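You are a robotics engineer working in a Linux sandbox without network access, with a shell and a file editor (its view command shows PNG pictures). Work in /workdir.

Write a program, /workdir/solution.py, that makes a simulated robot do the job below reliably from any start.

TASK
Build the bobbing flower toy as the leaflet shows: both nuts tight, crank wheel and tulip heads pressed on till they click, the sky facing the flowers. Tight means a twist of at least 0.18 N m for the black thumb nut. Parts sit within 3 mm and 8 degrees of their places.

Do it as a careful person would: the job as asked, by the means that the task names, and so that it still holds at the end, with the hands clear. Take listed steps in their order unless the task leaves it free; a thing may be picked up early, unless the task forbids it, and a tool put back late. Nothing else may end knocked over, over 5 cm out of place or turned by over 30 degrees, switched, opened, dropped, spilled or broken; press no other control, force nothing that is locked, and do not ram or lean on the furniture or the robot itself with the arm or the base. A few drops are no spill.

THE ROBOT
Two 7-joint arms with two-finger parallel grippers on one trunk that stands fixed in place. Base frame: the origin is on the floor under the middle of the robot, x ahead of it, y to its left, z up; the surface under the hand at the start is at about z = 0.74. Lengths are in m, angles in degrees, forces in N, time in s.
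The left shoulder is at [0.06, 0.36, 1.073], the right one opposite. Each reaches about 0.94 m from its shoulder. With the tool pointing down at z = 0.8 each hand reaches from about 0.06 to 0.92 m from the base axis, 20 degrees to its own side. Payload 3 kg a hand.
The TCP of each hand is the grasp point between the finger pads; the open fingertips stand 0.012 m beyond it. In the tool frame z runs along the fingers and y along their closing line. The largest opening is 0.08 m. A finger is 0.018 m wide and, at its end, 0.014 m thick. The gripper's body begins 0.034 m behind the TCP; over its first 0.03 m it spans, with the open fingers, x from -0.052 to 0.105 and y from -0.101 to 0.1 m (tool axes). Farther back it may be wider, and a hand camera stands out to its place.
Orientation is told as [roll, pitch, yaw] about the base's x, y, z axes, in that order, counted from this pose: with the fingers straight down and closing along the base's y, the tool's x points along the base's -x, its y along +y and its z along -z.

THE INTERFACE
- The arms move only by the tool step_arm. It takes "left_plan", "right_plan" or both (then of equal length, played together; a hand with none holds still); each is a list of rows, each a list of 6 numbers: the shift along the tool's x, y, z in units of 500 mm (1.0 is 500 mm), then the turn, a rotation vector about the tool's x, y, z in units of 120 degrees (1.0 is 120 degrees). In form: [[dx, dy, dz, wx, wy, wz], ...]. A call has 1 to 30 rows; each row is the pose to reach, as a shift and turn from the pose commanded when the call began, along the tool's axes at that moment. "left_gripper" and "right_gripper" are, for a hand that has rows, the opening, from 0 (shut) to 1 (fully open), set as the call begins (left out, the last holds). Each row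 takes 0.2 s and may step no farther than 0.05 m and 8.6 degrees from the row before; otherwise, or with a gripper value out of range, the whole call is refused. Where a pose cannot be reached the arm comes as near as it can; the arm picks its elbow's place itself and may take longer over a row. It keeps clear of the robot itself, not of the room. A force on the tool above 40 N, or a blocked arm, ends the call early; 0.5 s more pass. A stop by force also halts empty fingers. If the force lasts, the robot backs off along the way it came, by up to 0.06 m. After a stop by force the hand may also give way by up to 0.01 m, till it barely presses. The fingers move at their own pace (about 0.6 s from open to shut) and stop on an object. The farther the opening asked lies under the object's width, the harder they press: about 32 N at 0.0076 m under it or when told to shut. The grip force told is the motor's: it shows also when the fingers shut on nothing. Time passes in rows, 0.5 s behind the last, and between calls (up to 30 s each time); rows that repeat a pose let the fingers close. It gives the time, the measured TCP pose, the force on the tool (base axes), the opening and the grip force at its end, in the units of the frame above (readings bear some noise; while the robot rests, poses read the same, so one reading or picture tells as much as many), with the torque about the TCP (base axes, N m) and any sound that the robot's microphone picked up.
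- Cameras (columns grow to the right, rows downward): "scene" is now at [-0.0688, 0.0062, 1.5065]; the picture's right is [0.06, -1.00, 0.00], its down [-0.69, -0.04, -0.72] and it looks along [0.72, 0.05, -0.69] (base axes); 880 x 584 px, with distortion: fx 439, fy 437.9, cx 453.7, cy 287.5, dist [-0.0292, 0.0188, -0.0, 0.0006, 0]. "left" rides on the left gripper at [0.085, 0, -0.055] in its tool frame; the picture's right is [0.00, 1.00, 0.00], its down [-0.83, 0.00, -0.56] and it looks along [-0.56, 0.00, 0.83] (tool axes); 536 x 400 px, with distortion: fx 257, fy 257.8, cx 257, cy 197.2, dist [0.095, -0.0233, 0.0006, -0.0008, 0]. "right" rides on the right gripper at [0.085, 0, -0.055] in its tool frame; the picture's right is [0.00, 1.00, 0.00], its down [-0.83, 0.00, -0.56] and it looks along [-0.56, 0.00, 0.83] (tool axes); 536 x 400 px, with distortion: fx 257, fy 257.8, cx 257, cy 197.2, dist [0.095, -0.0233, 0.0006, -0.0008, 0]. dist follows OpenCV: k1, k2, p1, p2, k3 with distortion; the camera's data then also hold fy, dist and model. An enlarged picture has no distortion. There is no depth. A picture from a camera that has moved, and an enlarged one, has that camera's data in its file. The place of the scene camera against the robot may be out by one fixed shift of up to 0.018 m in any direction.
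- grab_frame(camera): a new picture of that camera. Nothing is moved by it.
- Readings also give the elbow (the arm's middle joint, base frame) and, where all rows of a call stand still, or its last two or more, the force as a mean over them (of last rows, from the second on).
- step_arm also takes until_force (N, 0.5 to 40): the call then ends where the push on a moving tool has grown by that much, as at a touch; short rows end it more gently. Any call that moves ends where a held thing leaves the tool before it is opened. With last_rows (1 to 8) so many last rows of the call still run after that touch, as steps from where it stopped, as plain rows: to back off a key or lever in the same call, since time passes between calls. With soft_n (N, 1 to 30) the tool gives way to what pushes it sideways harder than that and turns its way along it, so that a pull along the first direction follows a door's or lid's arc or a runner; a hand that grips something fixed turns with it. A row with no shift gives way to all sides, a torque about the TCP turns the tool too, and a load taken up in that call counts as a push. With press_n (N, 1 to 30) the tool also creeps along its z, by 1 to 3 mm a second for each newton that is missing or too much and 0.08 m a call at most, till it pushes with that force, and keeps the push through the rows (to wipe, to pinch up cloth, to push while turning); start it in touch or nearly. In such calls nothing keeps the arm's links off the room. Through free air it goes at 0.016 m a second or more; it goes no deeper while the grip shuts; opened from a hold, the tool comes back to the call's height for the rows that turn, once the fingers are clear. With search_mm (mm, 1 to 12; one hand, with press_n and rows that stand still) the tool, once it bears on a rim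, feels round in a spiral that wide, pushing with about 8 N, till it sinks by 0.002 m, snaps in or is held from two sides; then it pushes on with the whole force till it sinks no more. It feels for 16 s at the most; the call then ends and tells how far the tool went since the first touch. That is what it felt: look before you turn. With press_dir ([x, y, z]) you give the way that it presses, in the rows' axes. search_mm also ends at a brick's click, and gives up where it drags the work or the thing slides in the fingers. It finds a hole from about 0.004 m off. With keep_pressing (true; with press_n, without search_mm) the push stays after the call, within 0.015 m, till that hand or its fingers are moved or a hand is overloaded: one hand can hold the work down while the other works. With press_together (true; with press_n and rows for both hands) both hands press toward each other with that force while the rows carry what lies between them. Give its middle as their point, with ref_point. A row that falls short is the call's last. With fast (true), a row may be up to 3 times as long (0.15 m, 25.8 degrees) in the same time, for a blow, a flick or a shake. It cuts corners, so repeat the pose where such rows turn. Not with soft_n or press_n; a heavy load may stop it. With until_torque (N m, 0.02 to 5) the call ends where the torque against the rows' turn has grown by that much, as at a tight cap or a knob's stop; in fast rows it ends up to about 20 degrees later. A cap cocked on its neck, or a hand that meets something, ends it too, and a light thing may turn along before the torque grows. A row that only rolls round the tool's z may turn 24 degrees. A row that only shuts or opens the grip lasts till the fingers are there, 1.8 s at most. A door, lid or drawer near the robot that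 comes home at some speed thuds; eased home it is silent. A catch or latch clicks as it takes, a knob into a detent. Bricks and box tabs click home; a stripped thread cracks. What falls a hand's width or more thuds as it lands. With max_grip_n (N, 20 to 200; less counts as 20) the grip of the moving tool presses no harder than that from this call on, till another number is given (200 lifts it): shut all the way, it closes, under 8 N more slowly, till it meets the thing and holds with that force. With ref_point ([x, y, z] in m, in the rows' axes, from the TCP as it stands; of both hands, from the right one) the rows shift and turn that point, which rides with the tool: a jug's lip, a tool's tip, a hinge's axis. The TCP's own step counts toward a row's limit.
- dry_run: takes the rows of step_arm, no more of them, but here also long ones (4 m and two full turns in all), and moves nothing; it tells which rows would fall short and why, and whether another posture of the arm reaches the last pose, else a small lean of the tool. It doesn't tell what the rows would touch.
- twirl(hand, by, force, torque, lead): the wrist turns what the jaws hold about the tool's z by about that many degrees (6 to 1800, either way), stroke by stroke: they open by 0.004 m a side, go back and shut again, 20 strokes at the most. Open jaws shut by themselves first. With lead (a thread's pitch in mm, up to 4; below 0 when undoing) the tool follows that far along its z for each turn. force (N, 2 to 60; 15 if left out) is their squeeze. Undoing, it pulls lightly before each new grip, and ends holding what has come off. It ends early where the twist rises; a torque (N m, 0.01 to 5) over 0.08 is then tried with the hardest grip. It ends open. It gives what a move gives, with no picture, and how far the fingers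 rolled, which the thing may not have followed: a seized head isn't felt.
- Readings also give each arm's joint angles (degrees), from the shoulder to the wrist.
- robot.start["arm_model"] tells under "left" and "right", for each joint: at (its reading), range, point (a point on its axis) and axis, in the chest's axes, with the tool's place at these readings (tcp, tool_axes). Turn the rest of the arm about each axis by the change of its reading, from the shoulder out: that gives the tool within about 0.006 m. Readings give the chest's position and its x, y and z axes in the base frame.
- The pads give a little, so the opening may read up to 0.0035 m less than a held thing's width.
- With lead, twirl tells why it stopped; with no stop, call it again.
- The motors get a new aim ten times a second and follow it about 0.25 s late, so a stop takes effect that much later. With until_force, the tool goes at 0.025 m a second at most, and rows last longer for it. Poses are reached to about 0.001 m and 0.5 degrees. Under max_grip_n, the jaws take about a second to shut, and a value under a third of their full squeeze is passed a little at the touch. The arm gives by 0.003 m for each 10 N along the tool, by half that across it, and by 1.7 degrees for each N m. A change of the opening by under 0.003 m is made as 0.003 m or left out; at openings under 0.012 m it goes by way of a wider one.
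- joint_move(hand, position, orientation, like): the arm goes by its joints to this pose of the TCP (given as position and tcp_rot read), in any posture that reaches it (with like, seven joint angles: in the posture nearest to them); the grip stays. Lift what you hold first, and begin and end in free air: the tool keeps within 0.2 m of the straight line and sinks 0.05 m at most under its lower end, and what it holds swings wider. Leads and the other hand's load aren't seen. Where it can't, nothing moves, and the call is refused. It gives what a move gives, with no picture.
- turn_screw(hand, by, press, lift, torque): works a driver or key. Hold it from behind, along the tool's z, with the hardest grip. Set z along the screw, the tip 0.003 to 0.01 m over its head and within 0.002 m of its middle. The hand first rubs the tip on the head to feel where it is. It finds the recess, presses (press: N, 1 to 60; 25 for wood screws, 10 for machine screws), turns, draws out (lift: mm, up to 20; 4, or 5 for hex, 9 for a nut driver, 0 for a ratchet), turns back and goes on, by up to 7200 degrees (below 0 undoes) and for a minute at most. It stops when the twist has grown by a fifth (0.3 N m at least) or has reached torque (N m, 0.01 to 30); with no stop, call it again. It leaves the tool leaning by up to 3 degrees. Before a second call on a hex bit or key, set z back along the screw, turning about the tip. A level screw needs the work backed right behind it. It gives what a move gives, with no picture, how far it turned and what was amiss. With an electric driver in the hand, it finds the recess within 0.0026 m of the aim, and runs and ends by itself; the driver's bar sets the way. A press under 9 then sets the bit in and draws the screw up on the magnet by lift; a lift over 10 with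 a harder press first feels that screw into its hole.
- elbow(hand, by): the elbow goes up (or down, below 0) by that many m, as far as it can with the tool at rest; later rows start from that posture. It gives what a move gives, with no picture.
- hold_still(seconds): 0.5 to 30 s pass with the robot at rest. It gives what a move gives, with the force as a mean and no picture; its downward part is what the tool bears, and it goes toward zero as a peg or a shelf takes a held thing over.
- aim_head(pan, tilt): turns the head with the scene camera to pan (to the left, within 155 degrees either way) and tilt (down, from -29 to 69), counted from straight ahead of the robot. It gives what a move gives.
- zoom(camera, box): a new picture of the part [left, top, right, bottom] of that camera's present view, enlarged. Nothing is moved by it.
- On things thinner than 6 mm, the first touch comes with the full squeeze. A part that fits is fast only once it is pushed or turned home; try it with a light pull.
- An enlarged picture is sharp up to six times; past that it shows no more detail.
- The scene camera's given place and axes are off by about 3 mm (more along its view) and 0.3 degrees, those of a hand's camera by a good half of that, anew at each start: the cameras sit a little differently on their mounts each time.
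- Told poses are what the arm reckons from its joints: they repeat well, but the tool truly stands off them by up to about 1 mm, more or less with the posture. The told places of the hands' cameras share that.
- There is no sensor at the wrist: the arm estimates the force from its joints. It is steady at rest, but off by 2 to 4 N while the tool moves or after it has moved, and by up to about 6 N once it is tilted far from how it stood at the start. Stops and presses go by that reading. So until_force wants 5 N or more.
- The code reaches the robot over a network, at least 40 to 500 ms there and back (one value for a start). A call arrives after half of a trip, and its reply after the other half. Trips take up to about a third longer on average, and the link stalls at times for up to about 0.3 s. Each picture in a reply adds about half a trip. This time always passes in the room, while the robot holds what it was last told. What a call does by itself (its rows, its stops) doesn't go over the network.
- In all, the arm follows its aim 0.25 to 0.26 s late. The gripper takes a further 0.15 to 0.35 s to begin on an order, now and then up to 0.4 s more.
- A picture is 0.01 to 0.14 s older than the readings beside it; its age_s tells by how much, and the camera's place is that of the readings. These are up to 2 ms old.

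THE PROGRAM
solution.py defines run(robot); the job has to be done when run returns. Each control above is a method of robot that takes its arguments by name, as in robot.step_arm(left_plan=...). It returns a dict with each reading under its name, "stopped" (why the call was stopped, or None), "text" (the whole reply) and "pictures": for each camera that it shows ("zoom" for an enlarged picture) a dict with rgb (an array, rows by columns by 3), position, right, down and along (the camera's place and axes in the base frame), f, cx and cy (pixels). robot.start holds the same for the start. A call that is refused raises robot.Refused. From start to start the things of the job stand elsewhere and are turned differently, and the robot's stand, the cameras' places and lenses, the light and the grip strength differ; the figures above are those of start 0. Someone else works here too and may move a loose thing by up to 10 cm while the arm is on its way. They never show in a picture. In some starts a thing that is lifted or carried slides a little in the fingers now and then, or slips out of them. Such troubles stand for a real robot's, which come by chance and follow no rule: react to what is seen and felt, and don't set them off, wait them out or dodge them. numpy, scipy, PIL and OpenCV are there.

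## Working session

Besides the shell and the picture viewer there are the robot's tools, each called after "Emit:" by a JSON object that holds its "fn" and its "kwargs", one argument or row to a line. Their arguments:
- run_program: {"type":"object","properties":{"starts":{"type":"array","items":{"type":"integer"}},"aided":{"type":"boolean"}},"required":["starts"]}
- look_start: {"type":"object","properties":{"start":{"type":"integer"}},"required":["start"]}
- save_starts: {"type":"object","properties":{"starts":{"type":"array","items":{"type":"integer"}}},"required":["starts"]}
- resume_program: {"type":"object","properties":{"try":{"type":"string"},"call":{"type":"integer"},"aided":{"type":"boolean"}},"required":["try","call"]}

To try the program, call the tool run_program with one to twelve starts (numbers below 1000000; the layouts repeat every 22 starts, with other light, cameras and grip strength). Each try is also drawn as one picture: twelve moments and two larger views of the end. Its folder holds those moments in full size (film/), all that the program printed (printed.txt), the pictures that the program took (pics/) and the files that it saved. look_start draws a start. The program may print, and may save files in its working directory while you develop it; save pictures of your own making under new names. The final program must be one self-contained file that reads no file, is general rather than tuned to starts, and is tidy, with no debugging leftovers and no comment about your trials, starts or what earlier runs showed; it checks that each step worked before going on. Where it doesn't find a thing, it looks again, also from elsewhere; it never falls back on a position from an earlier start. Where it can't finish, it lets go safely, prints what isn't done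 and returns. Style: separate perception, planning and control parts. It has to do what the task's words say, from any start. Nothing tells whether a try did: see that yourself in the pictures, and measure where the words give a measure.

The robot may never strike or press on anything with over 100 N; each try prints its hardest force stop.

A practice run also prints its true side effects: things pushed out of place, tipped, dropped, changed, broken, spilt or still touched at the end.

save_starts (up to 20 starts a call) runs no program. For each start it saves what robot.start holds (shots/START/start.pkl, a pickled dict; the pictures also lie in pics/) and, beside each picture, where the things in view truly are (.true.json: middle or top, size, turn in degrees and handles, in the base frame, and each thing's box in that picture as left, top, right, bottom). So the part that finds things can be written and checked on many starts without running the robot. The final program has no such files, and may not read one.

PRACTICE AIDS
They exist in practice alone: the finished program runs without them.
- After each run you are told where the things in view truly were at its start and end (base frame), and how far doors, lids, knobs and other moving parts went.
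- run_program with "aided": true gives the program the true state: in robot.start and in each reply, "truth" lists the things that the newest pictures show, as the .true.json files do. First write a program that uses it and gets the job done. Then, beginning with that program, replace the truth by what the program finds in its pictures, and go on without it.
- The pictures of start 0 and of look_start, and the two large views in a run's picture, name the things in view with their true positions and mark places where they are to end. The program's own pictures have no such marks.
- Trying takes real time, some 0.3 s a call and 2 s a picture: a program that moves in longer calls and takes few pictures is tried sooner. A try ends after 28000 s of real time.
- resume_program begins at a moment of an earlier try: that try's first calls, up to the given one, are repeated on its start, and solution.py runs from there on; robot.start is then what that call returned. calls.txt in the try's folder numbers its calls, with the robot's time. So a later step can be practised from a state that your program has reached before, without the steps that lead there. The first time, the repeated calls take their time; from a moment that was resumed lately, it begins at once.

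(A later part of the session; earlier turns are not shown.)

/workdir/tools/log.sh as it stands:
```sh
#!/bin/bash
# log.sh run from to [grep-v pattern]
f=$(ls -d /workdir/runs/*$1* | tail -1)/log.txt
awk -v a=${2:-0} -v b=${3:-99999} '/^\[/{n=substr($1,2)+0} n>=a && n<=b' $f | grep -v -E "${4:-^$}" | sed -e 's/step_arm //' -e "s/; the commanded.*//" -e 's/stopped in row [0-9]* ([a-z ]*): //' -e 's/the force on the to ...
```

Emit:
{"fn": "run_program", "kwargs": {
  "starts": [205,206,207,208,209,210,211,212]
}}

```text
start 205: the program ran to its end; ended at 165 s after 24 calls; force stops 0; side effects: none; picture: runs/045_start205/film.png
truly, at the start (base frame, m): crank toy base middle [0.815, 0.05, 0.798], turned -98.0 degrees; blue side wall middle [0.6, 0.372, 0.791], turned -68.0 degrees; blue side wall middle [0.621, 0.318, 0.791], turned -68.0 degrees; camshaft middle [0.684, 0.069, 0.773], turned 100.0 degrees; green deck middle [0.563, 0.069, 0.753], turned -91.0 degrees; medium green stem middle [0.863, -0.315, 0.809], turned -83.0 degrees; leaf pair middle [0.615, -0.102, 0.747], turned -112.0 degrees; long green stem middle [0.852, -0.224, 0.821], turned -83.0 degrees; leaf pair middle [0.601, -0.251, 0.747], turned -90.0 degrees; short green stem middle [0.858, -0.27, 0.798], turned -83.0 degrees; leaf pair middle [0.591, -0.324, 0.747], turned -29.0 degrees; red toadstool middle [0.847, -0.178, 0.784], turned -83.0 degrees; white fence middle [0.827, 0.37, 0.775], turned -107.0 degrees; sky board middle [0.886, 0.351, 0.852], turned -107.0 degrees; black thumb nut middle [0.684, -0.097, 0.748], turned -105.0 degrees; black thumb nut middle [0.633, -0.171, 0.748], turned -92.0 degrees
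truly, at the end (base frame, m): crank toy base middle [0.815, 0.05, 0.798], turned -98.0 degrees; blue side wall middle [0.6, 0.372, 0.791], turned -68.0 degrees; blue side wall middle [0.621, 0.318, 0.791], turned -68.0 degrees; camshaft middle [0.684, 0.069, 0.773], turned 100.0 degrees; green deck middle [0.563, 0.069, 0.753], turned -91.0 degrees; medium green stem middle [0.863, -0.315, 0.809], turned -83.0 degrees; leaf pair middle [0.615, -0.102, 0.747], turned -112.0 degrees; long green stem middle [0.852, -0.224, 0.821], turned -83.0 degrees; leaf pair middle [0.601, -0.251, 0.747], turned -90.0 degrees; short green stem middle [0.858, -0.27, 0.798], turned -83.0 degrees; leaf pair middle [0.591, -0.324, 0.747], turned -29.0 degrees; red toadstool middle [0.847, -0.178, 0.784], turned -83.0 degrees; white fence middle [0.827, 0.37, 0.775], turned -107.0 degrees; sky board middle [0.886, 0.351, 0.852], turned -107.0 degrees; black thumb nut middle [0.684, -0.097, 0.748], turned -105.0 degrees; black thumb nut middle [0.633, -0.171, 0.748], turned -92.0 degrees
['wall', 'wall', 'camshaft', 'deck', 'nut', 'nut', 'crank wheel', 'short stem', 'medium stem', 'long stem', 'leaf pair', 'leaf pair', 'leaf pair', 'purple tulip', 'red tulip', 'yellow tulip', 'toadstool', 'fence', 'sky'] 24 calls 350 s real 33.7 s robot

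start 206: the program ran to its end; ended at 1936 s after 660 calls; force stops 0; side effects: none; picture: runs/045_start206/film.png
truly, at the start (base frame, m): crank toy base middle [0.816, 0.042, 0.798], turned -83.0 degrees; blue side wall middle [0.686, 0.428, 0.791], turned -68.0 degrees; blue side wall middle [0.708, 0.374, 0.791], turned -68.0 degrees; camshaft middle [0.662, 0.08, 0.773], turned 97.0 degrees; green deck middle [0.566, 0.116, 0.753], turned -91.0 degrees; medium green stem middle [0.827, -0.343, 0.809], turned -93.0 degrees; leaf pair middle [0.633, -0.181, 0.747], turned -109.0 degrees; long green stem middle [0.832, -0.251, 0.821], turned -93.0 degrees; leaf pair middle [0.68, -0.22, 0.747], turned -80.0 degrees; short green stem middle [0.829, -0.297, 0.798], turned -93.0 degrees; leaf pair middle [0.62, -0.349, 0.747], turned -50.0 degrees; red toadstool middle [0.835, -0.205, 0.784], turned -93.0 degrees; white fence middle [0.852, 0.313, 0.775], turned -93.0 degrees; sky board middle [0.914, 0.31, 0.852], turned -93.0 degrees; black thumb nut middle [0.634, -0.102, 0.748], turned -87.0 degrees; black thumb nut middle [0.581, -0.2, 0.748], turned -118.0 degrees
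truly, at the end (base frame, m): crank toy base middle [0.732, 0.023, 0.798], turned -91.0 degrees; blue side wall middle [0.734, 0.138, 0.789], turned -91.0 degrees; blue side wall middle [0.731, -0.092, 0.789], turned -91.0 degrees; camshaft middle [0.732, 0.017, 0.801], turned -1.0 degrees; green deck middle [0.732, 0.022, 0.845], turned -91.0 degrees; medium green stem middle [0.732, 0.075, 0.874], turned -91.0 degrees; leaf pair middle [0.731, 0.076, 0.899], turned -91.0 degrees; long green stem middle [0.734, 0.022, 0.895], turned -88.0 degrees; leaf pair middle [0.736, 0.022, 0.931], turned -88.0 degrees; short green stem middle [0.732, -0.03, 0.865], turned -90.0 degrees; leaf pair middle [0.733, -0.031, 0.878], turned -89.0 degrees; red toadstool middle [0.686, 0.109, 0.77], turned -63.0 degrees; white fence middle [0.682, -0.007, 0.773], turned -91.0 degrees; sky board middle [0.784, 0.022, 0.85], turned -91.0 degrees; black thumb nut middle [0.751, -0.07, 0.852], turned -138.0 degrees; black thumb nut middle [0.713, 0.115, 0.852], turned -50.0 degrees
[] 660 calls 1316 s real 1936.2 s robot

start 207: the program ran to its end; ended at 501 s after 227 calls; force stops 0; side effects: none; picture: runs/045_start207/film.png
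truly, at the start (base frame, m): crank toy base middle [0.807, 0.042, 0.798], turned -91.0 degrees; blue side wall middle [0.664, 0.384, 0.791], turned -85.0 degrees; blue side wall middle [0.668, 0.326, 0.791], turned -85.0 degrees; camshaft middle [0.675, 0.051, 0.773], turned 92.0 degrees; green deck middle [0.575, 0.038, 0.753], turned -96.0 degrees; medium green stem middle [0.84, -0.347, 0.809], turned -86.0 degrees; leaf pair middle [0.649, -0.152, 0.747], turned -106.0 degrees; long green stem middle [0.833, -0.255, 0.821], turned -86.0 degrees; leaf pair middle [0.622, -0.251, 0.747], turned -98.0 degrees; short green stem middle [0.837, -0.301, 0.798], turned -86.0 degrees; leaf pair middle [0.695, -0.282, 0.747], turned -45.0 degrees; red toadstool middle [0.83, -0.209, 0.784], turned -86.0 degrees; white fence middle [0.835, 0.306, 0.775], turned -57.0 degrees; sky board middle [0.887, 0.34, 0.852], turned -57.0 degrees; black thumb nut middle [0.556, -0.154, 0.748], turned -111.0 degrees; black thumb nut middle [0.738, -0.166, 0.748], turned -67.0 degrees
truly, at the end (base frame, m): crank toy base middle [0.74, 0.033, 0.798], turned -93.0 degrees; blue side wall middle [0.747, 0.148, 0.789], turned -93.0 degrees; blue side wall middle [0.734, -0.082, 0.789], turned -93.0 degrees; camshaft middle [0.74, 0.026, 0.801], turned -3.0 degrees; green deck middle [0.74, 0.032, 0.845], turned -93.0 degrees; medium green stem middle [0.84, -0.347, 0.809], turned -86.0 degrees; leaf pair middle [0.649, -0.152, 0.747], turned -106.0 degrees; long green stem middle [0.833, -0.255, 0.821], turned -86.0 degrees; leaf pair middle [0.622, -0.251, 0.747], turned -98.0 degrees; short green stem middle [0.837, -0.301, 0.798], turned -86.0 degrees; leaf pair middle [0.695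, -0.282, 0.747], turned -45.0 degrees; red toadstool middle [0.83, -0.209, 0.784], turned -86.0 degrees; white fence middle [0.835, 0.306, 0.775], turned -57.0 degrees; sky board middle [0.887, 0.34, 0.852], turned -57.0 degrees; black thumb nut middle [0.556, -0.154, 0.748], turned -111.0 degrees; black thumb nut middle [0.738, -0.166, 0.748], turned -67.0 degrees
['nut', 'nut', 'crank wheel', 'short stem', 'medium stem', 'long stem', 'leaf pair', 'leaf pair', 'leaf pair', 'purple tulip', 'red tulip', 'yellow tulip', 'toadstool', 'fence', 'sky'] 227 calls 370 s real 500.9 s robot

start 208: the program ran to its end; ended at 2077 s after 733 calls; force stops 0; side effects: none; picture: runs/045_start208/film.png
truly, at the start (base frame, m): crank toy base middle [0.786, 0.044, 0.798], turned -91.0 degrees; blue side wall middle [0.573, 0.367, 0.791], turned -80.0 degrees; blue side wall middle [0.583, 0.31, 0.791], turned -80.0 degrees; camshaft middle [0.663, 0.043, 0.773], turned 100.0 degrees; green deck middle [0.59, 0.045, 0.753], turned -88.0 degrees; medium green stem middle [0.83, -0.317, 0.809], turned -89.0 degrees; leaf pair middle [0.685, -0.148, 0.747], turned -88.0 degrees; long green stem middle [0.827, -0.225, 0.821], turned -89.0 degrees; leaf pair middle [0.66, -0.249, 0.747], turned -52.0 degrees; short green stem middle [0.829, -0.271, 0.798], turned -89.0 degrees; leaf pair middle [0.588, -0.284, 0.747], turned -51.0 degrees; red toadstool middle [0.826, -0.179, 0.784], turned -89.0 degrees; white fence middle [0.895, 0.253, 0.775], turned -90.0 degrees; sky board middle [0.958, 0.254, 0.852], turned -90.0 degrees; black thumb nut middle [0.609, -0.138, 0.748], turned -114.0 degrees; black thumb nut middle [0.6, -0.192, 0.748], turned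 -108.0 degrees
truly, at the end (base frame, m): crank toy base middle [0.725, -0.078, 0.798], turned -92.0 degrees; blue side wall middle [0.729, 0.037, 0.789], turned -92.0 degrees; blue side wall middle [0.721, -0.193, 0.789], turned -92.0 degrees; camshaft middle [0.724, -0.086, 0.801], turned -2.0 degrees; green deck middle [0.725, -0.079, 0.845], turned -92.0 degrees; medium green stem middle [0.728, -0.027, 0.874], turned -103.0 degrees; leaf pair middle [0.73, -0.026, 0.898], turned -113.0 degrees; long green stem middle [0.727, -0.079, 0.894], turned -81.0 degrees; leaf pair middle [0.729, -0.079, 0.931], turned -87.0 degrees; short green stem middle [0.724, -0.13, 0.866], turned -80.0 degrees; leaf pair middle [0.724, -0.129, 0.879], turned -88.0 degrees; red toadstool middle [0.68, 0.008, 0.77], turned -168.0 degrees; white fence middle [0.674, -0.107, 0.773], turned -92.0 degrees; sky board middle [0.777, -0.08, 0.85], turned -92.0 degrees; black thumb nut middle [0.708, 0.015, 0.852], turned -129.0 degrees; black thumb nut middle [0.741, -0.171, 0.852], turned -174.0 degrees
[] 733 calls 1442 s real 2077.3 s robot

start 209: the program ran to its end; ended at 360 s after 142 calls; force stops 0; side effects: none; picture: runs/045_start209/film.png
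truly, at the start (base frame, m): crank toy base middle [0.787, 0.04, 0.798], turned -94.0 degrees; blue side wall middle [0.662, 0.355, 0.791], turned -125.0 degrees; blue side wall middle [0.629, 0.307, 0.791], turned -125.0 degrees; camshaft middle [0.663, 0.043, 0.773], turned 100.0 degrees; green deck middle [0.577, 0.037, 0.753], turned -99.0 degrees; medium green stem middle [0.838, -0.347, 0.809], turned -90.0 degrees; leaf pair middle [0.649, -0.15, 0.747], turned -135.0 degrees; long green stem middle [0.838, -0.255, 0.821], turned -90.0 degrees; leaf pair middle [0.608, -0.244, 0.747], turned -71.0 degrees; short green stem middle [0.838, -0.301, 0.798], turned -90.0 degrees; leaf pair middle [0.696, -0.277, 0.747], turned -46.0 degrees; red toadstool middle [0.838, -0.209, 0.784], turned -90.0 degrees; white fence middle [0.856, 0.351, 0.775], turned -58.0 degrees; sky board middle [0.908, 0.384, 0.852], turned -58.0 degrees; black thumb nut middle [0.558, -0.142, 0.748], turned -87.0 degrees; black thumb nut middle [0.553, -0.213, 0.748], turned -99.0 degrees
truly, at the end (base frame, m): crank toy base middle [0.771, 0.137, 0.798], turned -90.0 degrees; blue side wall middle [0.77, 0.252, 0.789], turned -90.0 degrees; blue side wall middle [0.826, 0.04, 0.788], turned -76.0 degrees; camshaft middle [0.663, 0.043, 0.773], turned 100.0 degrees; green deck middle [0.577, 0.037, 0.753], turned -99.0 degrees; medium green stem middle [0.838, -0.347, 0.809], turned -90.0 degrees; leaf pair middle [0.649, -0.15, 0.747], turned -135.0 degrees; long green stem middle [0.838, -0.255, 0.821], turned -90.0 degrees; leaf pair middle [0.608, -0.244, 0.747], turned -71.0 degrees; short green stem middle [0.838, -0.301, 0.798], turned -90.0 degrees; leaf pair middle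 [0.696, -0.277, 0.747], turned -46.0 degrees; red toadstool middle [0.838, -0.209, 0.784], turned -90.0 degrees; white fence middle [0.856, 0.351, 0.775], turned -58.0 degrees; sky board middle [0.908, 0.384, 0.852], turned -58.0 degrees; black thumb nut middle [0.558, -0.142, 0.748], turned -87.0 degrees; black thumb nut middle [0.553, -0.213, 0.748], turned -99.0 degrees
['wall', 'camshaft', 'deck', 'nut', 'nut', 'crank wheel', 'short stem', 'medium stem', 'long stem', 'leaf pair', 'leaf pair', 'leaf pair', 'purple tulip', 'red tulip', 'yellow tulip', 'toadstool', 'fence', 'sky'] 142 calls 333 s real 344.5 s robot

start 210: the program ran to its end; ended at 2125 s after 645 calls; force stops 0; side effects: none; picture: runs/045_start210/film.png
truly, at the start (base frame, m): crank toy base middle [0.814, 0.049, 0.798], turned -93.0 degrees; blue side wall middle [0.588, 0.348, 0.791], turned -78.0 degrees; blue side wall middle [0.6, 0.291, 0.791], turned -78.0 degrees; camshaft middle [0.677, 0.038, 0.773], turned 102.0 degrees; green deck middle [0.579, 0.031, 0.753], turned -83.0 degrees; medium green stem middle [0.874, -0.346, 0.809], turned -77.0 degrees; leaf pair middle [0.711, -0.158, 0.747], turned -92.0 degrees; long green stem middle [0.853, -0.257, 0.821], turned -77.0 degrees; leaf pair middle [0.672, -0.237, 0.747], turned -88.0 degrees; short green stem middle [0.863, -0.302, 0.798], turned -77.0 degrees; leaf pair middle [0.576, -0.291, 0.747], turned -96.0 degrees; red toadstool middle [0.842, -0.212, 0.784], turned -77.0 degrees; white fence middle [0.846, 0.373, 0.775], turned -75.0 degrees; sky board middle [0.906, 0.389, 0.852], turned -75.0 degrees; black thumb nut middle [0.573, -0.134, 0.748], turned -119.0 degrees; black thumb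 nut middle [0.608, -0.225, 0.748], turned -91.0 degrees
truly, at the end (base frame, m): crank toy base middle [0.746, 0.05, 0.798], turned -89.0 degrees; blue side wall middle [0.743, 0.165, 0.789], turned -89.0 degrees; blue side wall middle [0.748, -0.065, 0.789], turned 91.0 degrees; camshaft middle [0.745, 0.044, 0.801], turned 1.0 degrees; green deck middle [0.746, 0.049, 0.845], turned -89.0 degrees; medium green stem middle [0.744, 0.101, 0.874], turned -100.0 degrees; leaf pair middle [0.742, 0.101, 0.899], turned 90.0 degrees; long green stem middle [0.748, 0.049, 0.895], turned -90.0 degrees; leaf pair middle [0.749, 0.05, 0.931], turned 92.0 degrees; short green stem middle [0.748, -0.002, 0.865], turned -86.0 degrees; leaf pair middle [0.748, -0.001, 0.879], turned -92.0 degrees; red toadstool middle [0.696, 0.134, 0.77], turned -74.0 degrees; white fence middle [0.696, 0.019, 0.773], turned -89.0 degrees; sky board middle [0.798, 0.051, 0.85], turned -89.0 degrees; black thumb nut middle [0.767, -0.042, 0.852], turned -166.0 degrees; black thumb nut middle [0.724, 0.141, 0.852], turned 141.0 degrees
[] 645 calls 1350 s real 2125.1 s robot

start 211: the program ran to its end; ended at 1036 s after 293 calls; force stops 0; side effects: toy nut0 is still touched; picture: runs/045_start211/film.png
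truly, at the start (base frame, m): crank toy base middle [0.772, 0.043, 0.798], turned -90.0 degrees; blue side wall middle [0.693, 0.399, 0.791], turned -106.0 degrees; blue side wall middle [0.677, 0.343, 0.791], turned -106.0 degrees; camshaft middle [0.643, 0.043, 0.773], turned 105.0 degrees; green deck middle [0.565, 0.074, 0.753], turned -91.0 degrees; medium green stem middle [0.866, -0.325, 0.809], turned -77.0 degrees; leaf pair middle [0.699, -0.155, 0.747], turned -105.0 degrees; long green stem middle [0.845, -0.236, 0.821], turned -77.0 degrees; leaf pair middle [0.63, -0.262, 0.747], turned -94.0 degrees; short green stem middle [0.856, -0.281, 0.798], turned -77.0 degrees; leaf pair middle [0.618, -0.333, 0.747], turned -36.0 degrees; red toadstool middle [0.835, -0.191, 0.784], turned -77.0 degrees; white fence middle [0.859, 0.328, 0.775], turned -56.0 degrees; sky board middle [0.911, 0.363, 0.852], turned -56.0 degrees; black thumb nut middle [0.635, -0.152, 0.748], turned -93.0 degrees; black thumb nut middle [0.55, -0.17, 0.748], turned -79.0 degrees
truly, at the end (base frame, m): crank toy base middle [0.709, 0.064, 0.798], turned -89.0 degrees; blue side wall middle [0.707, 0.179, 0.789], turned -89.0 degrees; blue side wall middle [0.71, -0.051, 0.789], turned -89.0 degrees; camshaft middle [0.708, 0.058, 0.799], turned 1.0 degrees; green deck middle [0.709, 0.064, 0.845], turned -89.0 degrees; medium green stem middle [0.866, -0.325, 0.809], turned -77.0 degrees; leaf pair middle [0.699, -0.155, 0.747], turned -105.0 degrees; long green stem middle [0.845, -0.236, 0.821], turned -77.0 degrees; leaf pair middle [0.63, -0.262, 0.747], turned -94.0 degrees; short green stem middle [0.856, -0.281, 0.798], turned -77.0 degrees; red toadstool middle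 [0.835, -0.191, 0.784], turned -77.0 degrees; white fence middle [0.859, 0.328, 0.775], turned -56.0 degrees; sky board middle [0.911, 0.363, 0.852], turned -56.0 degrees; black thumb nut middle [0.554, -0.12, 0.81], turned -91.0 degrees; black thumb nut middle [0.688, 0.156, 0.852], turned -17.0 degrees; red crank wheel middle [0.659, 0.282, 0.772], turned -107.0 degrees
['nut', 'crank wheel', 'short stem', 'medium stem', 'long stem', 'leaf pair', 'leaf pair', 'leaf pair', 'purple tulip', 'red tulip', 'yellow tulip', 'toadstool', 'fence', 'sky'] 293 calls 745 s real 1034.8 s robot

start 212: the program ran to its end; ended at 1015 s after 232 calls; force stops 0; side effects: none; picture: runs/045_start212/film.png
truly, at the start (base frame, m): crank toy base middle [0.795, 0.068, 0.798], turned -101.0 degrees; blue side wall middle [0.603, 0.365, 0.791], turned -89.0 degrees; blue side wall middle [0.604, 0.307, 0.791], turned -89.0 degrees; camshaft middle [0.663, 0.043, 0.773], turned 100.0 degrees; green deck middle [0.579, 0.036, 0.753], turned -99.0 degrees; medium green stem middle [0.889, -0.292, 0.809], turned -99.0 degrees; leaf pair middle [0.698, -0.145, 0.747], turned -111.0 degrees; long green stem middle [0.903, -0.201, 0.821], turned -99.0 degrees; leaf pair middle [0.629, -0.264, 0.747], turned -82.0 degrees; short green stem middle [0.896, -0.247, 0.798], turned -99.0 degrees; leaf pair middle [0.804, -0.317, 0.747], turned -98.0 degrees; red toadstool middle [0.91, -0.156, 0.784], turned -99.0 degrees; white fence middle [0.811, 0.393, 0.775], turned -100.0 degrees; sky board middle [0.872, 0.382, 0.852], turned -100.0 degrees; black thumb nut middle [0.738, -0.226, 0.748], turned -63.0 degrees; black thumb nut middle [0.619, -0.205, 0.748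], turned -83.0 degrees
truly, at the end (base frame, m): crank toy base middle [0.728, 0.039, 0.798], turned -97.0 degrees; blue side wall middle [0.742, 0.153, 0.789], turned -97.0 degrees; blue side wall middle [0.714, -0.075, 0.789], turned -97.0 degrees; camshaft middle [0.727, 0.031, 0.801], turned -7.0 degrees; green deck middle [0.728, 0.038, 0.845], turned -97.0 degrees; medium green stem middle [0.889, -0.292, 0.809], turned -99.0 degrees; leaf pair middle [0.698, -0.145, 0.747], turned -111.0 degrees; long green stem middle [0.903, -0.201, 0.821], turned -99.0 degrees; leaf pair middle [0.629, -0.264, 0.747], turned -82.0 degrees; short green stem middle [0.896, -0.247, 0.798], turned -99.0 degrees; leaf pair middle [0.804, -0.317, 0.747], turned -98.0 degrees; red toadstool middle [0.91, -0.156, 0.784], turned -99.0 degrees; white fence middle [0.811, 0.393, 0.775], turned -100.0 degrees; sky board middle [0.872, 0.382, 0.852], turned -100.0 degrees; black thumb nut middle [0.72, 0.132, 0.852], turned -141.0 degrees; black thumb nut middle [0.736, -0.055, 0.852], turned -178.0 degrees
['nut', 'crank wheel', 'short stem', 'medium stem', 'long stem', 'leaf pair', 'leaf pair', 'leaf pair', 'purple tulip', 'red tulip', 'yellow tulip', 'toadstool', 'fence', 'sky'] 232 calls 724 s real 955.1 s robot
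```

```bash
cd /workdir; cat /tmp/fallen_b.txt; for s in 205 206 207 208 209 210 211 212; do echo "== $s"; grep -E "PRINT|END" runs/045_start$s/log.txt | cut -c1-150 | grep -v END; done
```

```text
short stem 0:r0 -----FAIL<ste -10,-30,3 NOGRIP><ste -10,-30,3 NOGRIP><ste -10,-30,3 NOGRIP><ste -10,-30,3 NOGRIP><ste -10,-30,3 NOGRIP> @0.89,-0.26 room 10 | 1:r1 -----FAIL<ste 15,-10,-3 NOGRIP><ste 15,-10,-3 NOGRIP><ste 15,-10,-3 NOGRIP><ste 15,-10,-3 NOGRIP><ste 15,-10,-3 NOGRIP> @0.81,-0.21 room 18 | 2:r0 -----FAIL<ste 25,0,9 NOGRIP><ste 25,0,9 NOGRIP><ste 25,0,9 NOGRIP><ste 25,0,9 NOGRIP><ste 25,0,9 NOGRIP> @0.79,-0.23 room 4 | 3:r1 -----FAIL @0.83,-0.03 room 30 | 4:r0 -----FAIL<bas 0,30,3L><ste 25,0,-9 NOGRIP><ste 25,0,-9 NOGRIP><ste 25,0,-9 NOGRIP><ste 25,0,-9 NOGRIP> @0.79,-0.16 room 4 | 5:r1 -----FAIL @0.88,-0.10 room 40 | 6:r0 -----FAIL<ste 15,-10,-9 NOGRIP><ste 15,-10,-9 NOGRIP><ste 15,-10,-9 NOGRIP><ste 15,-10,-9 NOGRIP><ste 15,-10,-9 NOGRIP> @0.79,-0.16 room 5 | 7:r1 R
medium stem 0:r0 -----FAIL<ste 0,0,-9 NOGRIP><ste 0,0,-9 NOGRIP><ste 0,0,-9 NOGRIP><ste 0,0,-9 NOGRIP><ste 0,0,-9 NOGRIP> @0.77,-0.24 room 4 | 1:r1 -----FAIL<ste 10,-30,-9 NOGRIP><ste 10,-30,-9 NOGRIP><ste 10,-30,-9 NOGRIP><ste 10,-30,-9 NOGRIP><ste 10,-30,-9 NOGRIP> @0.86,-0.07 room 3 | 2:r0 -----FAIL<ste 0,-30,-6R> @0.82,-0.17 room 8 | 3:r1 -----FAIL @0.81,-0.01 room 25 | 4:r0 -----FAIL @0.88,-0.00 room 51 | 5:r1 -----FAIL<ste 5,-10,-9R> @0.84,-0.11 room 21 | 6:r0 -----FAIL @0.91,-0.31 room 19 | 7:r1 -----FAIL @0.81,-0.05 room 4
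purple tulip 0:r0 R | 1:r1 -----FAIL<bas 30,30,9R> @0.80,-0.12 room 7 | 2:r2 -----FAIL @0.82,-0.02 room 14 | 3:r3 R | 4:r0 RNOWAY | 5:r1 -----FAIL<bas 5,30,0R> @0.75,-0.13 room 8 | 6:r2 RNOWAY | 7:r3 -----FAIL @0.65,-0.15 room 41
toadstool 0:r0 -----FAIL<bas 0,0,-6R> @0.86,-0.06 room 29 | 1:r1 -----FAIL<bas 0,20,0R> @0.72,-0.13 room 17 | 2:r2 -----FAIL @0.82,-0.03 room 10 [185s] | 3:r0 -----FAIL @0.85,-0.01 room 28 | 4:r1 -----FAIL<ste 0,-30,0 NOGRIP><ste 0,-30,0 NOGRIP><ste 0,-30,0 NOGRIP><ste 0,-30,0 NOGRIP><ste 0,-30,0 NOGRIP> @0.81,-0.15 room 7 | 5:r2 -----FAIL @0.85,-0.02 room 26 [110s] | 6:r0 RL | 7:r1 RR
== 205
[16 79s] PRINT Trouble: no hand can bring the wall to its place.
[17 138s] PRINT Trouble: no hand can bring the wall to its place.
[18 163s] PRINT Trouble: no hand can bring the wall to its place.
[19 188s] PRINT Trouble: no hand can bring the wall to its place.
[20 225s] PRINT Trouble: no hand can bring the wall to its place.
[21 267s] PRINT Trouble: no hand can bring the wall to its place.
[22 306s] PRINT Trouble: no hand can bring the wall to its place.
[23 345s] PRINT Trouble: no hand can bring the wall to its place.
== 206
[241 602s] PRINT Trouble: step_arm was refused: row 1 steps farther than a row can; nothing moved.
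[366 854s] PRINT Trouble: the leaf pair isn't where it was.
== 207
[145 274s] PRINT Trouble: the nut isn't where it was.
[156 288s] PRINT Trouble: the nut isn't where it was.
[167 301s] PRINT Trouble: the nut isn't where it was.
[178 317s] PRINT Trouble: the nut isn't where it was.
[189 332s] PRINT Trouble: the nut isn't where it was.
[200 343s] PRINT Trouble: the nut isn't where it was.
[211 354s] PRINT Trouble: the nut isn't where it was.
[222 365s] PRINT Trouble: the nut isn't where it was.
== 208
[305 746s] PRINT Trouble: the base isn't where it was.
[363 846s] PRINT Trouble: the leaf pair has slid in the fingers.
[385 888s] PRINT Trouble: the leaf pair doesn't sit right.
[439 970s] PRINT Trouble: the purple tulip isn't where it was.
[607 1239s] PRINT Trouble: the toadstool has slid in the fingers.
[619 1273s] PRINT Trouble: no hand can bring the toadstool to its place.
== 209
[57 148s] PRINT Trouble: the wall slipped out of the fingers.
[73 169s] PRINT Trouble: no hand can bring the wall to its place.
[87 188s] PRINT Trouble: no hand can bring the wall to its place.
[101 210s] PRINT Trouble: no hand can bring the wall to its place.
[113 229s] PRINT Trouble: no hand can bring the wall to its place.
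[127 249s] PRINT Trouble: no hand can bring the wall to its place.
[139 292s] PRINT Trouble: no hand can bring the wall to its place.
[141 328s] PRINT Trouble: no hand can bring the wall to its place.
== 210
== 211
[101 223s] PRINT Trouble: the deck has been moved.
[125 270s] PRINT Trouble: the deck isn't in its place.
[149 360s] PRINT Trouble: no hand can bring the deck to its place.
[234 566s] PRINT Trouble: the nut can't be made out in the fingers.
[242 588s] PRINT Trouble: the nut can't be made out in the fingers.
[248 605s] PRINT Trouble: the nut can't be made out in the fingers.
[254 623s] PRINT Trouble: the nut can't be made out in the fingers.
[259 640s] PRINT Trouble: the nut can't be made out in the fingers.
[264 658s] PRINT Trouble: the nut can't be made out in the fingers.
[270 678s] PRINT Trouble: the nut can't be made out in the fingers.
[276 696s] PRINT Trouble: the nut can't be made out in the fingers.
[282 712s] PRINT Trouble: the nut can't be made out in the fingers.
[288 727s] PRINT Trouble: the nut can't be made out in the fingers.
[293 745s] PRINT Trouble: the nut can't be made out in the fingers.
== 212
[212 607s] PRINT Trouble: the nut doesn't get tight.
[223 625s] PRINT Trouble: the nut isn't where it was.
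[226 644s] PRINT Trouble: no hand can bring the nut to its place.
[227 660s] PRINT Trouble: no hand can bring the nut to its place.
[228 678s] PRINT Trouble: no hand can bring the nut to its place.
[229 694s] PRINT Trouble: no hand can bring the nut to its place.
[230 709s] PRINT Trouble: no hand can bring the nut to its place.
[231 721s] PRINT Trouble: no hand can bring the nut to its place.
```

```bash
cd /workdir && cat src/35_world.py
```

```text
class World:
    """Where everything is believed to be."""

    def __init__(self):
        self.base, self.leaflet = Thing(BASE), Thing(LEAFLET)
        self.racks = [Thing(kind) for kind, _ in RACKS]
        racked = [Thing(kind, T, rack) for rack, (_, contents) in zip(self.racks, RACKS) for kind, T in contents]
        self.things = [self.base, self.leaflet, *self.racks, *racked, *[Thing(kind) for kind in LOOSE]]

    def of_kind(self, kind):
        return [thing for thing in self.things if thing.kind is kind]

    def placed(self, without=()):
        return [(thing.shape, thing.pose) for thing in self.things if thing.known and thing not in without]

    def clouds(self, without=()):
        return [apply(T, shape.cloud) for shape, T in self.placed(without)]

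    def group(self, root, without=()):
        """A thing with all that rides on it."""
        return [thing for thing in self.things if thing.rides_on(root) and thing not in without]

    def moving_parts(self):
        return [thing for thing in self.group(self.base) if thing.kind in MOVING]

    def group_shape(self, root, without=()):
        def within(thing):
            return np.eye(4) if thing is root else within(thing.parent) @ thing.local

        group = self.group(root, without)
        return joined([(thing.shape, within(thing)) for thing in group]) if len(group) > 1 else root.shape


# How far a pose may be off, in mm along and degrees about a frame's axes.
FLAT = (10, 10, 0.6, 0.2, 0.2, 10)
FREE = (12, 12, 8, 15, 15, 15)
SEATED = (2, 2, 3, 3, 3, 3)
HELD = (0.8, 0.8, 0.8, 1, 1.5, 1.5)
SLIPPED = (3, 1, 3, 1.5, 6, 1.5)

WORK_AREA = ((0.78, 0.0), (0.28, 0.5))


def trusted(guess):
    return guess is not None and guess.support > 0.5 and guess.points >= 20


def better(guess, other, margin):
    """The other guess if it is borne out better by that margin, or else the first."""
    return other if trusted(other) and (not trusted(guess) or other.support > guess.support + margin) else guess


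def best_fit(guesses, views, known, reach):
    for guess in guesses:
        fit([guess], views, known, reach)
    return max(guesses, key=lambda guess: guess.support, default=None)


def search(shape, rests, views, area, known, spread=FLAT, yaws=None):
    """The best guess of a shape that rests in one of the given ways in an area: (centre, half its extent)."""
    (centre, half), guesses = area, []
    step = float(np.clip(shape.radius / 8, 0.003, 0.005))
    step_turn = float(np.clip(np.degrees(2 * step / shape.radius), 3, 15))
    offsets = grid(steps(-half[0], half[0], step), steps(-half[1], half[1], step), [0])
    poses = [shift(centre[0], centre[1], 0) @ turn(Z, yaw) @ T for T, period in rests
             for yaw in (np.arange(0, period, step_turn) if yaws is None else steps(*yaws, step_turn))]
    for score, T in scan(views[0], shape, poses, offsets, step, known):
        if score > 0.1 and (not guesses or score > 0.7 * guesses[0][0]):
            guess = Guess(shape, T, shift(apply(T, shape.middle)), spread)
            fit([guess], views, known, 1.5 * step)
            middle = apply(guess.pose, shape.middle)
            if all(other is not shape or norm(apply(B, other.middle) - middle) > 0.012 for other, B in known):
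                guesses.append((score, guess))
    return max(guesses, key=lambda found: found[0] + found[1].support, default=(0, None))[1]


def find(world, root, views, area=WORK_AREA):
    """Looks over an area for a thing that stands on the table; first as a kit is laid out, then in any way."""
    shape, known = world.group_shape(root, world.moving_parts()), world.placed(world.group(root))
    facing = (-135, -45) if root.shape.radius > 0.09 else None
    guess = search(shape, root.kind.rests[:1], views, area, known, FLAT, facing)
    if not trusted(guess) or guess.support < 0.65:
        guess = better(guess, search(shape, root.kind.rests, views, area, known, FREE if root.kind.holds else FLAT), 0.1)
    if trusted(guess):
        root.pose = guess.pose
        root.home = guess.pose if root.home is None else root.home
    return trusted(guess)


def attitudes(kind, step):
    """All the ways in which a part can be turned, about so many degrees apart."""
    axes = [turn(Z, yaw) @ turn(Y, tilt) for tilt in steps(0, 180, step)
            for yaw in steps(0, 360, step / max(np.sin(np.radians(tilt)), step / 360))[1:]]
    return [T @ turn(Z, spin) for T in axes for spin in steps(0, 360 / len(kind.twins), 360 if kind.is_round else step)[1:]
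            ] or axes


def find_fallen(world, thing, views, area):
    """Looks for a part that may lie anyhow, also on or against other things, by its brightest paint."""
    shape, known, (centre, half) = thing.shape, world.placed([thing]), area
    amounts = np.bincount(shape.paint, shape.areas, PLAIN + 1)
    paint = (amounts * [1e-3 if paint in (WOOD, WHITE) else paint != PLAIN for paint in range(PLAIN + 1)]).argmax()
    heart = np.average(shape.centre, axis=0, weights=shape.areas * (shape.paint == paint))
    points = grid(*[steps(c - h, c + h, 0.005) for c, h in zip(centre, half)], steps(TABLE + 0.004, TABLE + 0.16, 0.005))
    if world.leaflet.known:
        points = points[apply(inverse(world.leaflet.pose @ turn(X, -30)), points)[:, 1] < -0.012]
    blur = float(np.clip(shape.radius / 9, 0.002, 0.008))
    turns = attitudes(thing.kind, 9 if thing.kind in STEMS else 18)
    for spot in itertools.islice(patches(views, paint, points, known, 1.3 * shape.radius), 3):
        guesses = []
        for view in sorted(views, key=lambda view: -paint_map(view, paint, known, 4)[
                tuple(np.clip(view.project(spot)[0], 0, view.size - 1).astype(int)[::-1])])[:2]:
            offsets = grid(*[steps(-4 * blur, 4 * blur, blur)] * 2) @ view.axes[:2]
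            poses = [shift(spot) @ T @ shift(-heart) for T in turns]
            guesses += [Guess(shape, T, shift(spot), FREE) for _, T in scan(view, shape, poses, offsets, blur, known)]
        guess = best_fit(guesses, views, known, 2.5 * blur)
        if trusted(guess):
            thing.pose = guess.pose
            return True
    return False


def track(world, root, views, without=(), spread=FLAT, far=0.03):
    """Corrects the pose of a thing that stands by itself from near views; False if it isn't about there."""
    without = [*without, *world.moving_parts()]
    if not root.kind.holds:
        root.pose = shift(*at(root.pose)[:2], TABLE) @ turn(Z, heading(root.pose[:3, 0]))
    shape, known = world.group_shape(root, without), world.placed(world.group(root, without))
    frame = shift(apply(root.pose, shape.middle))
    guess = Guess(shape, root.pose, frame, spread)
    fit([guess], views, known, 0.004)
    if not trusted(guess) or guess.support < 0.7:
        span = min(np.degrees(far / shape.radius), 90)
        other = search(shape, [(shift(-frame[0, 3], -frame[1, 3], 0) @ root.pose, 0)], views, (at(frame), (far, far)),
                       known, spread, (-span, span))
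        guess = better(guess, other, 0.08)
    if trusted(guess):
        root.pose = guess.pose
    return trusted(guess)


def refit(world, thing, views, spread, frame=None, reach=0.003):
    """A guess of one thing's pose, made from where it is believed to be."""
    guess = Guess(thing.shape, thing.pose, shift(thing.middle) if frame is None else frame, spread)
    fit([guess], views, world.placed([thing]), reach)
    return guess


def track_stem(world, stem, views):
    """Corrects how high a stem stands on its cam and how it leans in its bush."""
    shape, known = world.group_shape(stem), world.placed(world.group(stem))
    bush = stem.parent.pose @ shift(np.round(stem.local[0, 3] / 0.052) * 0.052, 0, 0.105)
    lowest_pose = stem.kind.like(bush @ at_mm(0, 0, -35), stem.pose)
    guesses = [Guess(shape, shift(0, 0, rise) @ lowest_pose, bush, (1.5, 1.5, 2, 1.5, 1.5, 0)) for rise in (0.003, 0.009)]
    best = best_fit(guesses, views, known, 0.007)
    if trusted(best):
        stem.pose = best.pose
    return trusted(best)


def track_leaf(world, leaf, views):
    """Corrects how a leaf pair is turned on its stem."""
    guesses = [Guess(leaf.shape, leaf.pose @ T, leaf.pose, (1.5, 1.5, 2, 1, 1, 15)) for T in spins(Z, 30)[:6]]
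    best = best_fit(guesses, views, world.placed([leaf]), 0.004)
    if trusted(best):
        leaf.local = leaf.local @ turn(Z, heading((inverse(leaf.pose) @ best.pose)[:3, 0]))
    return trusted(best)


def fit_with_host(world, thing, guess, host, centre, views, reach):
    """Fits a guess of a part together with its host, so that the cameras' errors cancel. Gives the host's guess."""
    apart, play = (world.moving_parts(), (2, 2, 0.7, 0.2, 0.2, 0.7)) if host is world.base else ([], (2, 2, 2, 1, 1, 0))
    other = Guess(world.group_shape(host, [thing, *apart]), host.pose, shift(centre), play)
    fit([guess, other], views, world.placed([thing, *world.group(host, apart)]), reach)
    return other


def track_seated(world, thing, poses, views):
    """Finds a thing on its host, at or near one of these poses."""
    def guess_at(T):
        return Guess(thing.shape, T, shift(apply(T, thing.shape.middle)), SEATED)

    guess = guess_at(best_fit([guess_at(T) for T in poses], views, world.placed(world.group(thing)), 0.004).pose)
    host = fit_with_host(world, thing, guess, thing.parent, thing.middle, views, 0.003)
    if trusted(guess):
        thing.local = inverse(host.pose) @ guess.pose
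    return trusted(guess)


def track_held(world, thing, tool, views):
    """Corrects how a thing lies in the fingers, between which it may have slid or swung, and sets the views by it."""
    thing.local = thing.settled
    guess = unmoved = refit(world, thing, views, HELD, tool)
    if guess.support < 0.8:
        guess = better(guess, refit(world, thing, views, SLIPPED, tool, 0.005), 0.1)
    if guess.support < 0.7:
        known, step = world.placed([thing]), min(np.degrees(0.004 / thing.shape.radius), 5)
        poses = [tool @ turn(Y, angle) @ thing.local for angle in steps(-45, 45, step)]
        offsets = grid(steps(-0.04, 0.04, 0.002), [0], steps(-0.04, 0.04, 0.002)) @ tool[:3, :3].T
        poses = [T for view in views for _, T in scan(view, thing.shape, poses, offsets, 0.002, known, 3)] + poses[::4]
        others = [Guess(thing.shape, T, tool, SLIPPED) for T in poses]
        guess = better(guess, best_fit(others, views, known, 0.003), 0.15)
    if trusted(guess):
        thing.pose = guess.pose
        thing.settled = thing.settled if guess is unmoved else thing.local
        for view in views:
            view.origin, view.slack = view.origin + guess.camera_shifts[view.name], min(view.slack, 0.001)
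    return trusted(guess)


def mount_error(view, fingers):
    """How far a hand's camera sits from its told place, judged by its own fingers."""
    view.hands, view.slack = [], 0.004
    guesses = [Guess(shape, T, T, np.zeros(6)) for shape, T in fingers]
    fit(guesses, [view], reach=0.006)
    return guesses[0].camera_shifts[view.name] if all(trusted(guess) for guess in guesses) else None
```

```bash
cd /workdir && W=260 tools/log.sh 045_start205 0 18 | head -60; W=220 tools/log.sh 045_start207 135 160
```

```text
[1] left 6 {left_gripper: 1.0} [ 520.1 330. 1020. ] yaw 0 lean 12>180 F [0.7 0.7 0.7] o 79.9 
[2] fit [2] grp s1.00 n48 d[ 0. 0. 0. 0. 0. -0.] | grp s0.98 n48 d[ 0. 0. -0. -0. 0. -0.] {left: [-2.3, 1.1, -2.2]}
[3] left 7 {} [399.4 549.5 999. ] yaw -25 lean 1>-47 F [-0.5 -0.2 1.6] o 79.9 
[4] right 11 {right_gripper: 1.0} [ 519.4 -329.2 1020.4] yaw 0 lean 12>180 F [-1.9 -1.1 -0.1] o 79.9 
[5] fit [5] grp s1.00 n48 d[ 0. -0. 0. 0. 0. -0.] | grp s0.70 n47 d[ 0. -0. -0. -0. 0. -0.] {right: [2.6, 0.1, -3.6]}
[6] right 7 {} [ 400.5 -549.9 1000.5] yaw 25 lean 0>-99 F [-1.3 0.1 1.1] o 79.9 
[6] calibrate_head
[7] fit [7] base s0.87 n223 d[ 2.1 -0.9 -0.3 -0.1 0.2 -0.4] {}
[9] right 18 {} [ 600.2 -114.8 1002.7] yaw 7 lean 0>123 F [-2.3 1. 0.4] o 79.9 (J, [17, 12, 7, 114, -2, 54, 19]) 
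[10] right 11 {} [ 676.7 49.2 1000. ] yaw 0 lean 0>117 F [-0.7 0. 0.3] o 79.9 
[12] right 17 {} [ 769.7 -82.6 1000.4] yaw 70 lean 0>-92 F [-2.2 0.9 -0.5] o 79.9 (J, [12, 46, 16, 61, -12, 74, -43]) 
[14] right 18 {right_gripper: 1.0} [ 474.9 -457.9 999.1] yaw 34 lean 1>44 F [-0.5 1. -0.1] o 79.9 (J, [-15, -15, 1, 147, 1, 48, -48]) 
[15] right 9 {} [ 400. -550.6 1000.8] yaw 25 lean 0>-118 F [-1.5 0.4 -0.4] o 79.9 
[15] fit [11, 13] base s0.98 n472 d[-1.4 0.2 0. 0. -0.1 0.2] {}
[15] fit [8] base s0.94 n226 d[-0. 0. -0. -0. 0. -0.] {scene: [-7.4, -0.3, 7.4]}
[15] survey
[16] fit [16] base s0.87 n225 d[ 1.1 0.7 0. 0. 0. -0.1] {}
[16] fit [16] leaflet s0.97 n64 d[21.1 2.7 0.8 -0.1 0.1 7.9] {}
[16] fit [16] leaflet s0.97 n64 d[21.1 -2.5 0.8 -0.1 0.1 -7. ] {}
[16] fit [16] leaflet s0.98 n64 d[30.9 2.8 0.8 -0.1 0.1 10.9] {}
[16] fit [16] leaflet s0.98 n64 d[ 31. -2.3 0.8 -0.1 0.1 -10. ] {}
[16] fit [16] grp s0.93 n101 d[-0. 1.8 -0. -0. -0. -0.1] {}
[16] fit [16] grp s0.90 n115 d[-1.3 -1.4 -0.1 0.1 0.1 -1. ] {}
[16] fit [16] grp s0.90 n115 d[-6.3 -1.3 -0.1 0.1 0.1 10.2] {}
[16] fit [16] grp s0.77 n132 d[-3.9 -3.2 0.1 -0. 0.1 1.3] {}
[16] fit [16] grp s0.78 n131 d[ 1. 1.8 0.2 -0. 0.1 -6.2] {}
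[16] fit [16] grp s0.78 n131 d[ 5.9 6.7 0.2 -0. 0.1 5.1] {}
[16] fit [16] grp s0.96 n180 d[ 0.1 -2. -0. 0. -0. 2.2] {}
[16] fit [16] grp s0.96 n179 d[-4.8 3. -0. 0. 0. -6.8] {}
[16] fit [16] deck s0.93 n237 d[-0.9 0.4 -0. -0. 0. 0.8] {}
[16] fit [16] red tulip s0.93 n29 d[-0.2 -1.8 -0. -0. 0. 8.3] {}
[16] fit [16] red tulip s0.92 n37 d[-0.6 1.3 -0. 0. -0. -5.3] {}
[16] fit [16] yellow tulip s0.91 n35 d[ 1.3 -1.4 -0. 0. 0. -8.1] {}
[16] fit [16] yellow tulip s0.69 n35 d[ 1.1 -1.7 -0. 0. -0. -5.8] {}
[16] fit [16] purple tulip s0.91 n33 d[-3.5 0.6 -0. -0. -0. 4.2] {}
[16] fit [16] purple tulip s0.97 n30 d[ 0.3 1.2 -0. -0. -0. 23.1] {}
[16] fit [16] purple tulip s0.88 n34 d[ 3.8 -2.5 -0. -0. -0. -0.1] {}
[16] fit [16] nut s0.91 n44 d[-1.7 1.3 -0. 0. 0. 14.2] {}
[16] fit [16] nut s0.91 n45 d[-1.7 -0.5 -0. -0. 0. -2.5] {}
[16] fit [16] nut s0.91 n46 d[ 1.3 -0.5 -0. -0. -0. 10.9] {}
[16] fit [16] nut s0.91 n45 d[-1.7 -0.5 -0. -0. 0. -2.5] {}
[16] fit [16] nut s0.91 n46 d[ 1.3 -0.5 -0. -0. -0. 10.9] {}
[16] fit [16] leaf pair s0.93 n46 d[-1.5 -0.5 -0. -0. 0. -5. ] {}
[16] fit [16] leaf pair s1.00 n33 d[ 0.2 -1. -0. -0. -0. -6.2] {}
[16] fit [16] leaf pair s0.96 n48 d[ 0.6 1.4 -0. 0. 0. 3.4] {}
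[16] fit [16] leaf pair s0.00 n0 d[0. 0. 0. 0. 0. 0.] {}
[16] fit [16] leaf pair s1.00 n33 d[ 0.2 -1. -0. -0. -0. -6.2] {}
[16] fit [16] leaf pair s0.96 n48 d[ 0.6 1.4 -0. 0. 0. 3.4] {}
[16] fit [16] leaf pair s0.00 n0 d[0. 0. 0. 0. 0. 0.] {}
[16] fit [16] leaf pair s0.00 n0 d[0. 0. 0. 0. 0. 0.] {}
[16] fit [16] leaf pair s0.96 n48 d[ 0.6 1.4 -0. 0. 0. 3.4] {}
[16] fit [16] leaf pair s0.00 n0 d[0. 0. 0. 0. 0. 0.] {}
[16] fit [16] leaf pair s0.00 n0 d[0. 0. 0. 0. 0. 0.] {}
[16] fit [16] leaf pair s0.00 n0 d[0. 0. 0. 0. 0. 0.] {}
[16] install wall
[16] misfit wall out 1.9 beside 312.8 askew 30.1
[16] plan wall
[16] !! plan no hand can bring the wall to its place
[16] !! install no hand can bring the wall to its place
[16] PRINT Trouble: no hand can bring the wall to its place.
[135] fit [135] grp s0.74 n110 d[-0.4 -0.3 0.4 0. -0.2 0. ] {}
[136] right 1 {right_gripper: 0.0} [765.4 -75.9 842. ] yaw 82 lean 0>138 F [-0.2 1.4 0.1] o 55.7 
[137] right 14 {} [734.1 -85.6 842. ] yaw 87 lean 0>121 F [3. 2.8 1.9] o 55.7 
[137] withdraw right
[138] right 1 {right_gripper: 0.971} [732.6 -86.2 841.5] yaw 88 lean 0>121 F [ 0.8 1.9 -1.6] o 77.7 
[139] right 10 {} [732.2 -85.7 896.3] yaw 88 lean 0>121 F [ 1.9 1.3 -1.1] o 77.7 
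[140] fit [140] grp s0.83 n144 d[ 3.8 0.8 0.7 0.1 -0.2 -1.1] {}
[140] install nut
[140] misfit nut out -104.3 beside 292.1 askew 0.2
[140] plan nut
[140] -> plan 
 pick right [ 738. -166.2 756. ] yaw 129 lean 0>99 open 48 back [ 0. -0. 55.] cost 0.0 in-part [ 0. -0. 16.]
 place right [560. 0. 756.] yaw 0 lean 0>0 open 48 back [-0. -0. 55.] cost 0.0 in-part [ 0. 0. 16.] 4.4s
[140] take nut
[141] right 15 {right_gripper: 0.606} [ 738.2 -167.2 811.4] yaw 129 lean 0>-141 F [ 0.4 -0.3 -2.6] o 48.6 (J, [-1, 49, 20, 87, -21, 48, -102]) 
[142] fit [142] nut s0.74 n206 d[ 0.3 0.1 0.1 0. -0. -0.6] {}
[143] right 1 {} [ 738.1 -165.7 800. ] yaw 129 lean 0>-141 F [1.5 2.1 0.5] o 48.6 
[144] right 7 {until_force: 8} [ 738.9 -166.4 756.3] yaw 129 lean 0>-25 F [-1.1 3.7 -0.1] o 48.6 
[145] fit [145] nut s0.33 n140 d[ 0.1 -0.1 0. 0. -0. -0.2] {}
[145] fit [145] nut s0.29 n146 d[ 0. 0.7 0.1 0. -0. 4.2] {}
[145] fit [145] nut s0.24 n219 d[-0. 0.9 0.2 0. -0. 4. ] {}
[145] !! take the nut isnt where it was
[145] !! install the nut isnt where it was
[145] PRINT Trouble: the nut isnt where it was.
[145] recover
[145] withdraw right
[146] right 1 {right_gripper: 0.606} [ 738.9 -166.4 756.2] yaw 129 lean 0>-25 F [-1.1 3.6 -0.1] o 48.6 
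[147] right 10 {} [ 738.7 -166.7 811.5] yaw 129 lean 0>-25 F [-1.3 0.5 -0.4] o 48.6 
[147] survey
[148] right 24 {right_gripper: 1.0} [ 437.4 -507.9 999.9] yaw 37 lean 0>82 F [2. 1.1 0. ] o 79.6 (J, [-30, -19, 8, 150, 4, 49, -61]) 
[149] right 7 {} [ 400.5 -549.5 999.3] yaw 25 lean 0>-155 F [-0.1 1.6 -0.9] o 79.6 
[150] fit [150] grp s0.84 n143 d[ 1.3 0.3 0.1 0.1 0. -0.1] {}
[150] fit [150] leaflet s0.76 n66 d[ 0.8 -0.2 0.2 -0. 0. 0.1] {}
[150] fit [150] grp s0.94 n84 d[ 3.3 0.4 0.1 0. 0. -0.3] {}
[150] fit [150] grp s0.97 n218 d[ 5.2 2.1 0. 0. 0. -0.6] {}
[150] fit [150] grp s0.81 n124 d[ 0. -0. 0.1 0. 0.1 0. ] {}
[150] fit [150] grp s0.97 n183 d[-0.1 0. -0. 0. -0. 0.1] {}
[150] fit [150] red tulip s0.91 n32 d[-0.5 0.2 -0. -0. -0. 3.2] {}
[150] fit [150] yellow tulip s0.94 n35 d[-0.2 0.1 -0. 0. 0. 0.4] {}
[150] fit [150] purple tulip s0.87 n23 d[-0.4 0. -0. -0. -0. -0.7] {}
[150] fit [150] nut s0.93 n44 d[-0.5 -0.1 -0. 0. -0. -0.1] {}
[150] fit [150] nut s0.90 n49 d[ 0. 0. -0. -0. 0. 0.5] {}
[150] fit [150] leaf pair s1.00 n48 d[-0. -0. -0. 0. 0. 0.1] {}
[150] fit [150] leaf pair s0.94 n47 d[ 0.1 -0. -0. -0. 0. 0.3] {}
[150] fit [150] leaf pair s0.91 n34 d[-0.1 0.1 -0. 0. 0. -0.8] {}
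[150] install nut
[150] misfit nut out -103.7 beside 292.5 askew 0.1
[150] plan nut
[150] -> plan 
 pick right [ 737.8 -166.1 756.1] yaw 128 lean 0>39 open 48 back [-0. -0. 55.] cost 0.0 in-part [ 0. 0. 16.]
 place right [560. 0. 756.] yaw 0 lean 0>0 open 48 back [-0. -0. 55.] cost 0.0 in-part [ 0. 0. 16.] 3.7s
[150] take nut
[151] right 19 {right_gripper: 0.606} [ 719.4 -188.1 999.9] yaw 123 lean 0>-129 F [-0.6 2.3 2.2] o 48.6 (J, [-5, 29, 24, 91, -13, 63, -100]) 
[152] right 12 {} [ 738.7 -165.1 810.7] yaw 128 lean 1>49 F [ 0.3 -0.5 0.2] o 48.6 
[153] fit [153] nut s0.80 n207 d[ 0.4 -0. 0.1 -0. -0. 0. ] {}
[154] right 1 {} [ 738.3 -167.1 801.1] yaw 128 lean 0>-7 F [ 0.2 -0.1 0.7] o 48.6 
[155] right 7 {until_force: 8} [ 738. -165.8 755.2] yaw 128 lean 0>-160 F [0.1 1.5 0.5] o 48.6 
[156] fit [156] nut s0.31 n140 d[ 0.1 0.1 0. 0. -0. -0.5] {}
[156] fit [156] nut s0.23 n145 d[-0.5 0.9 0. 0. -0. -2. ] {}
[156] fit [156] nut s0.26 n145 d[-0.4 1. 0.1 0. -0. -0.5] {}
[156] !! take the nut isnt where it was
[156] !! install the nut isnt where it was
[156] PRINT Trouble: the nut isnt where it was.
[156] recover
[156] withdraw right
[157] right 1 {right_gripper: 0.606} [ 738. -165.8 755.2] yaw 128 lean 0>-160 F [0.1 1.6 0.5] o 48.6 
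[158] right 10 {} [ 737.8 -165.5 810.3] yaw 128 lean 0>-160 F [0.2 1.8 0. ] o 48.6 
[158] survey
[159] right 24 {right_gripper: 1.0} [ 436. -506.6 999.5] yaw 36 lean 0>-9 F [-0.1 2.1 -1.8] o 79.6 (J, [-29, -20, 8, 151, 3, 48, -60]) 
[160] right 7 {} [ 399.8 -549.9 1000.5] yaw 25 lean 0>160 F [2.3 2.3 0. ] o 79.6 
```

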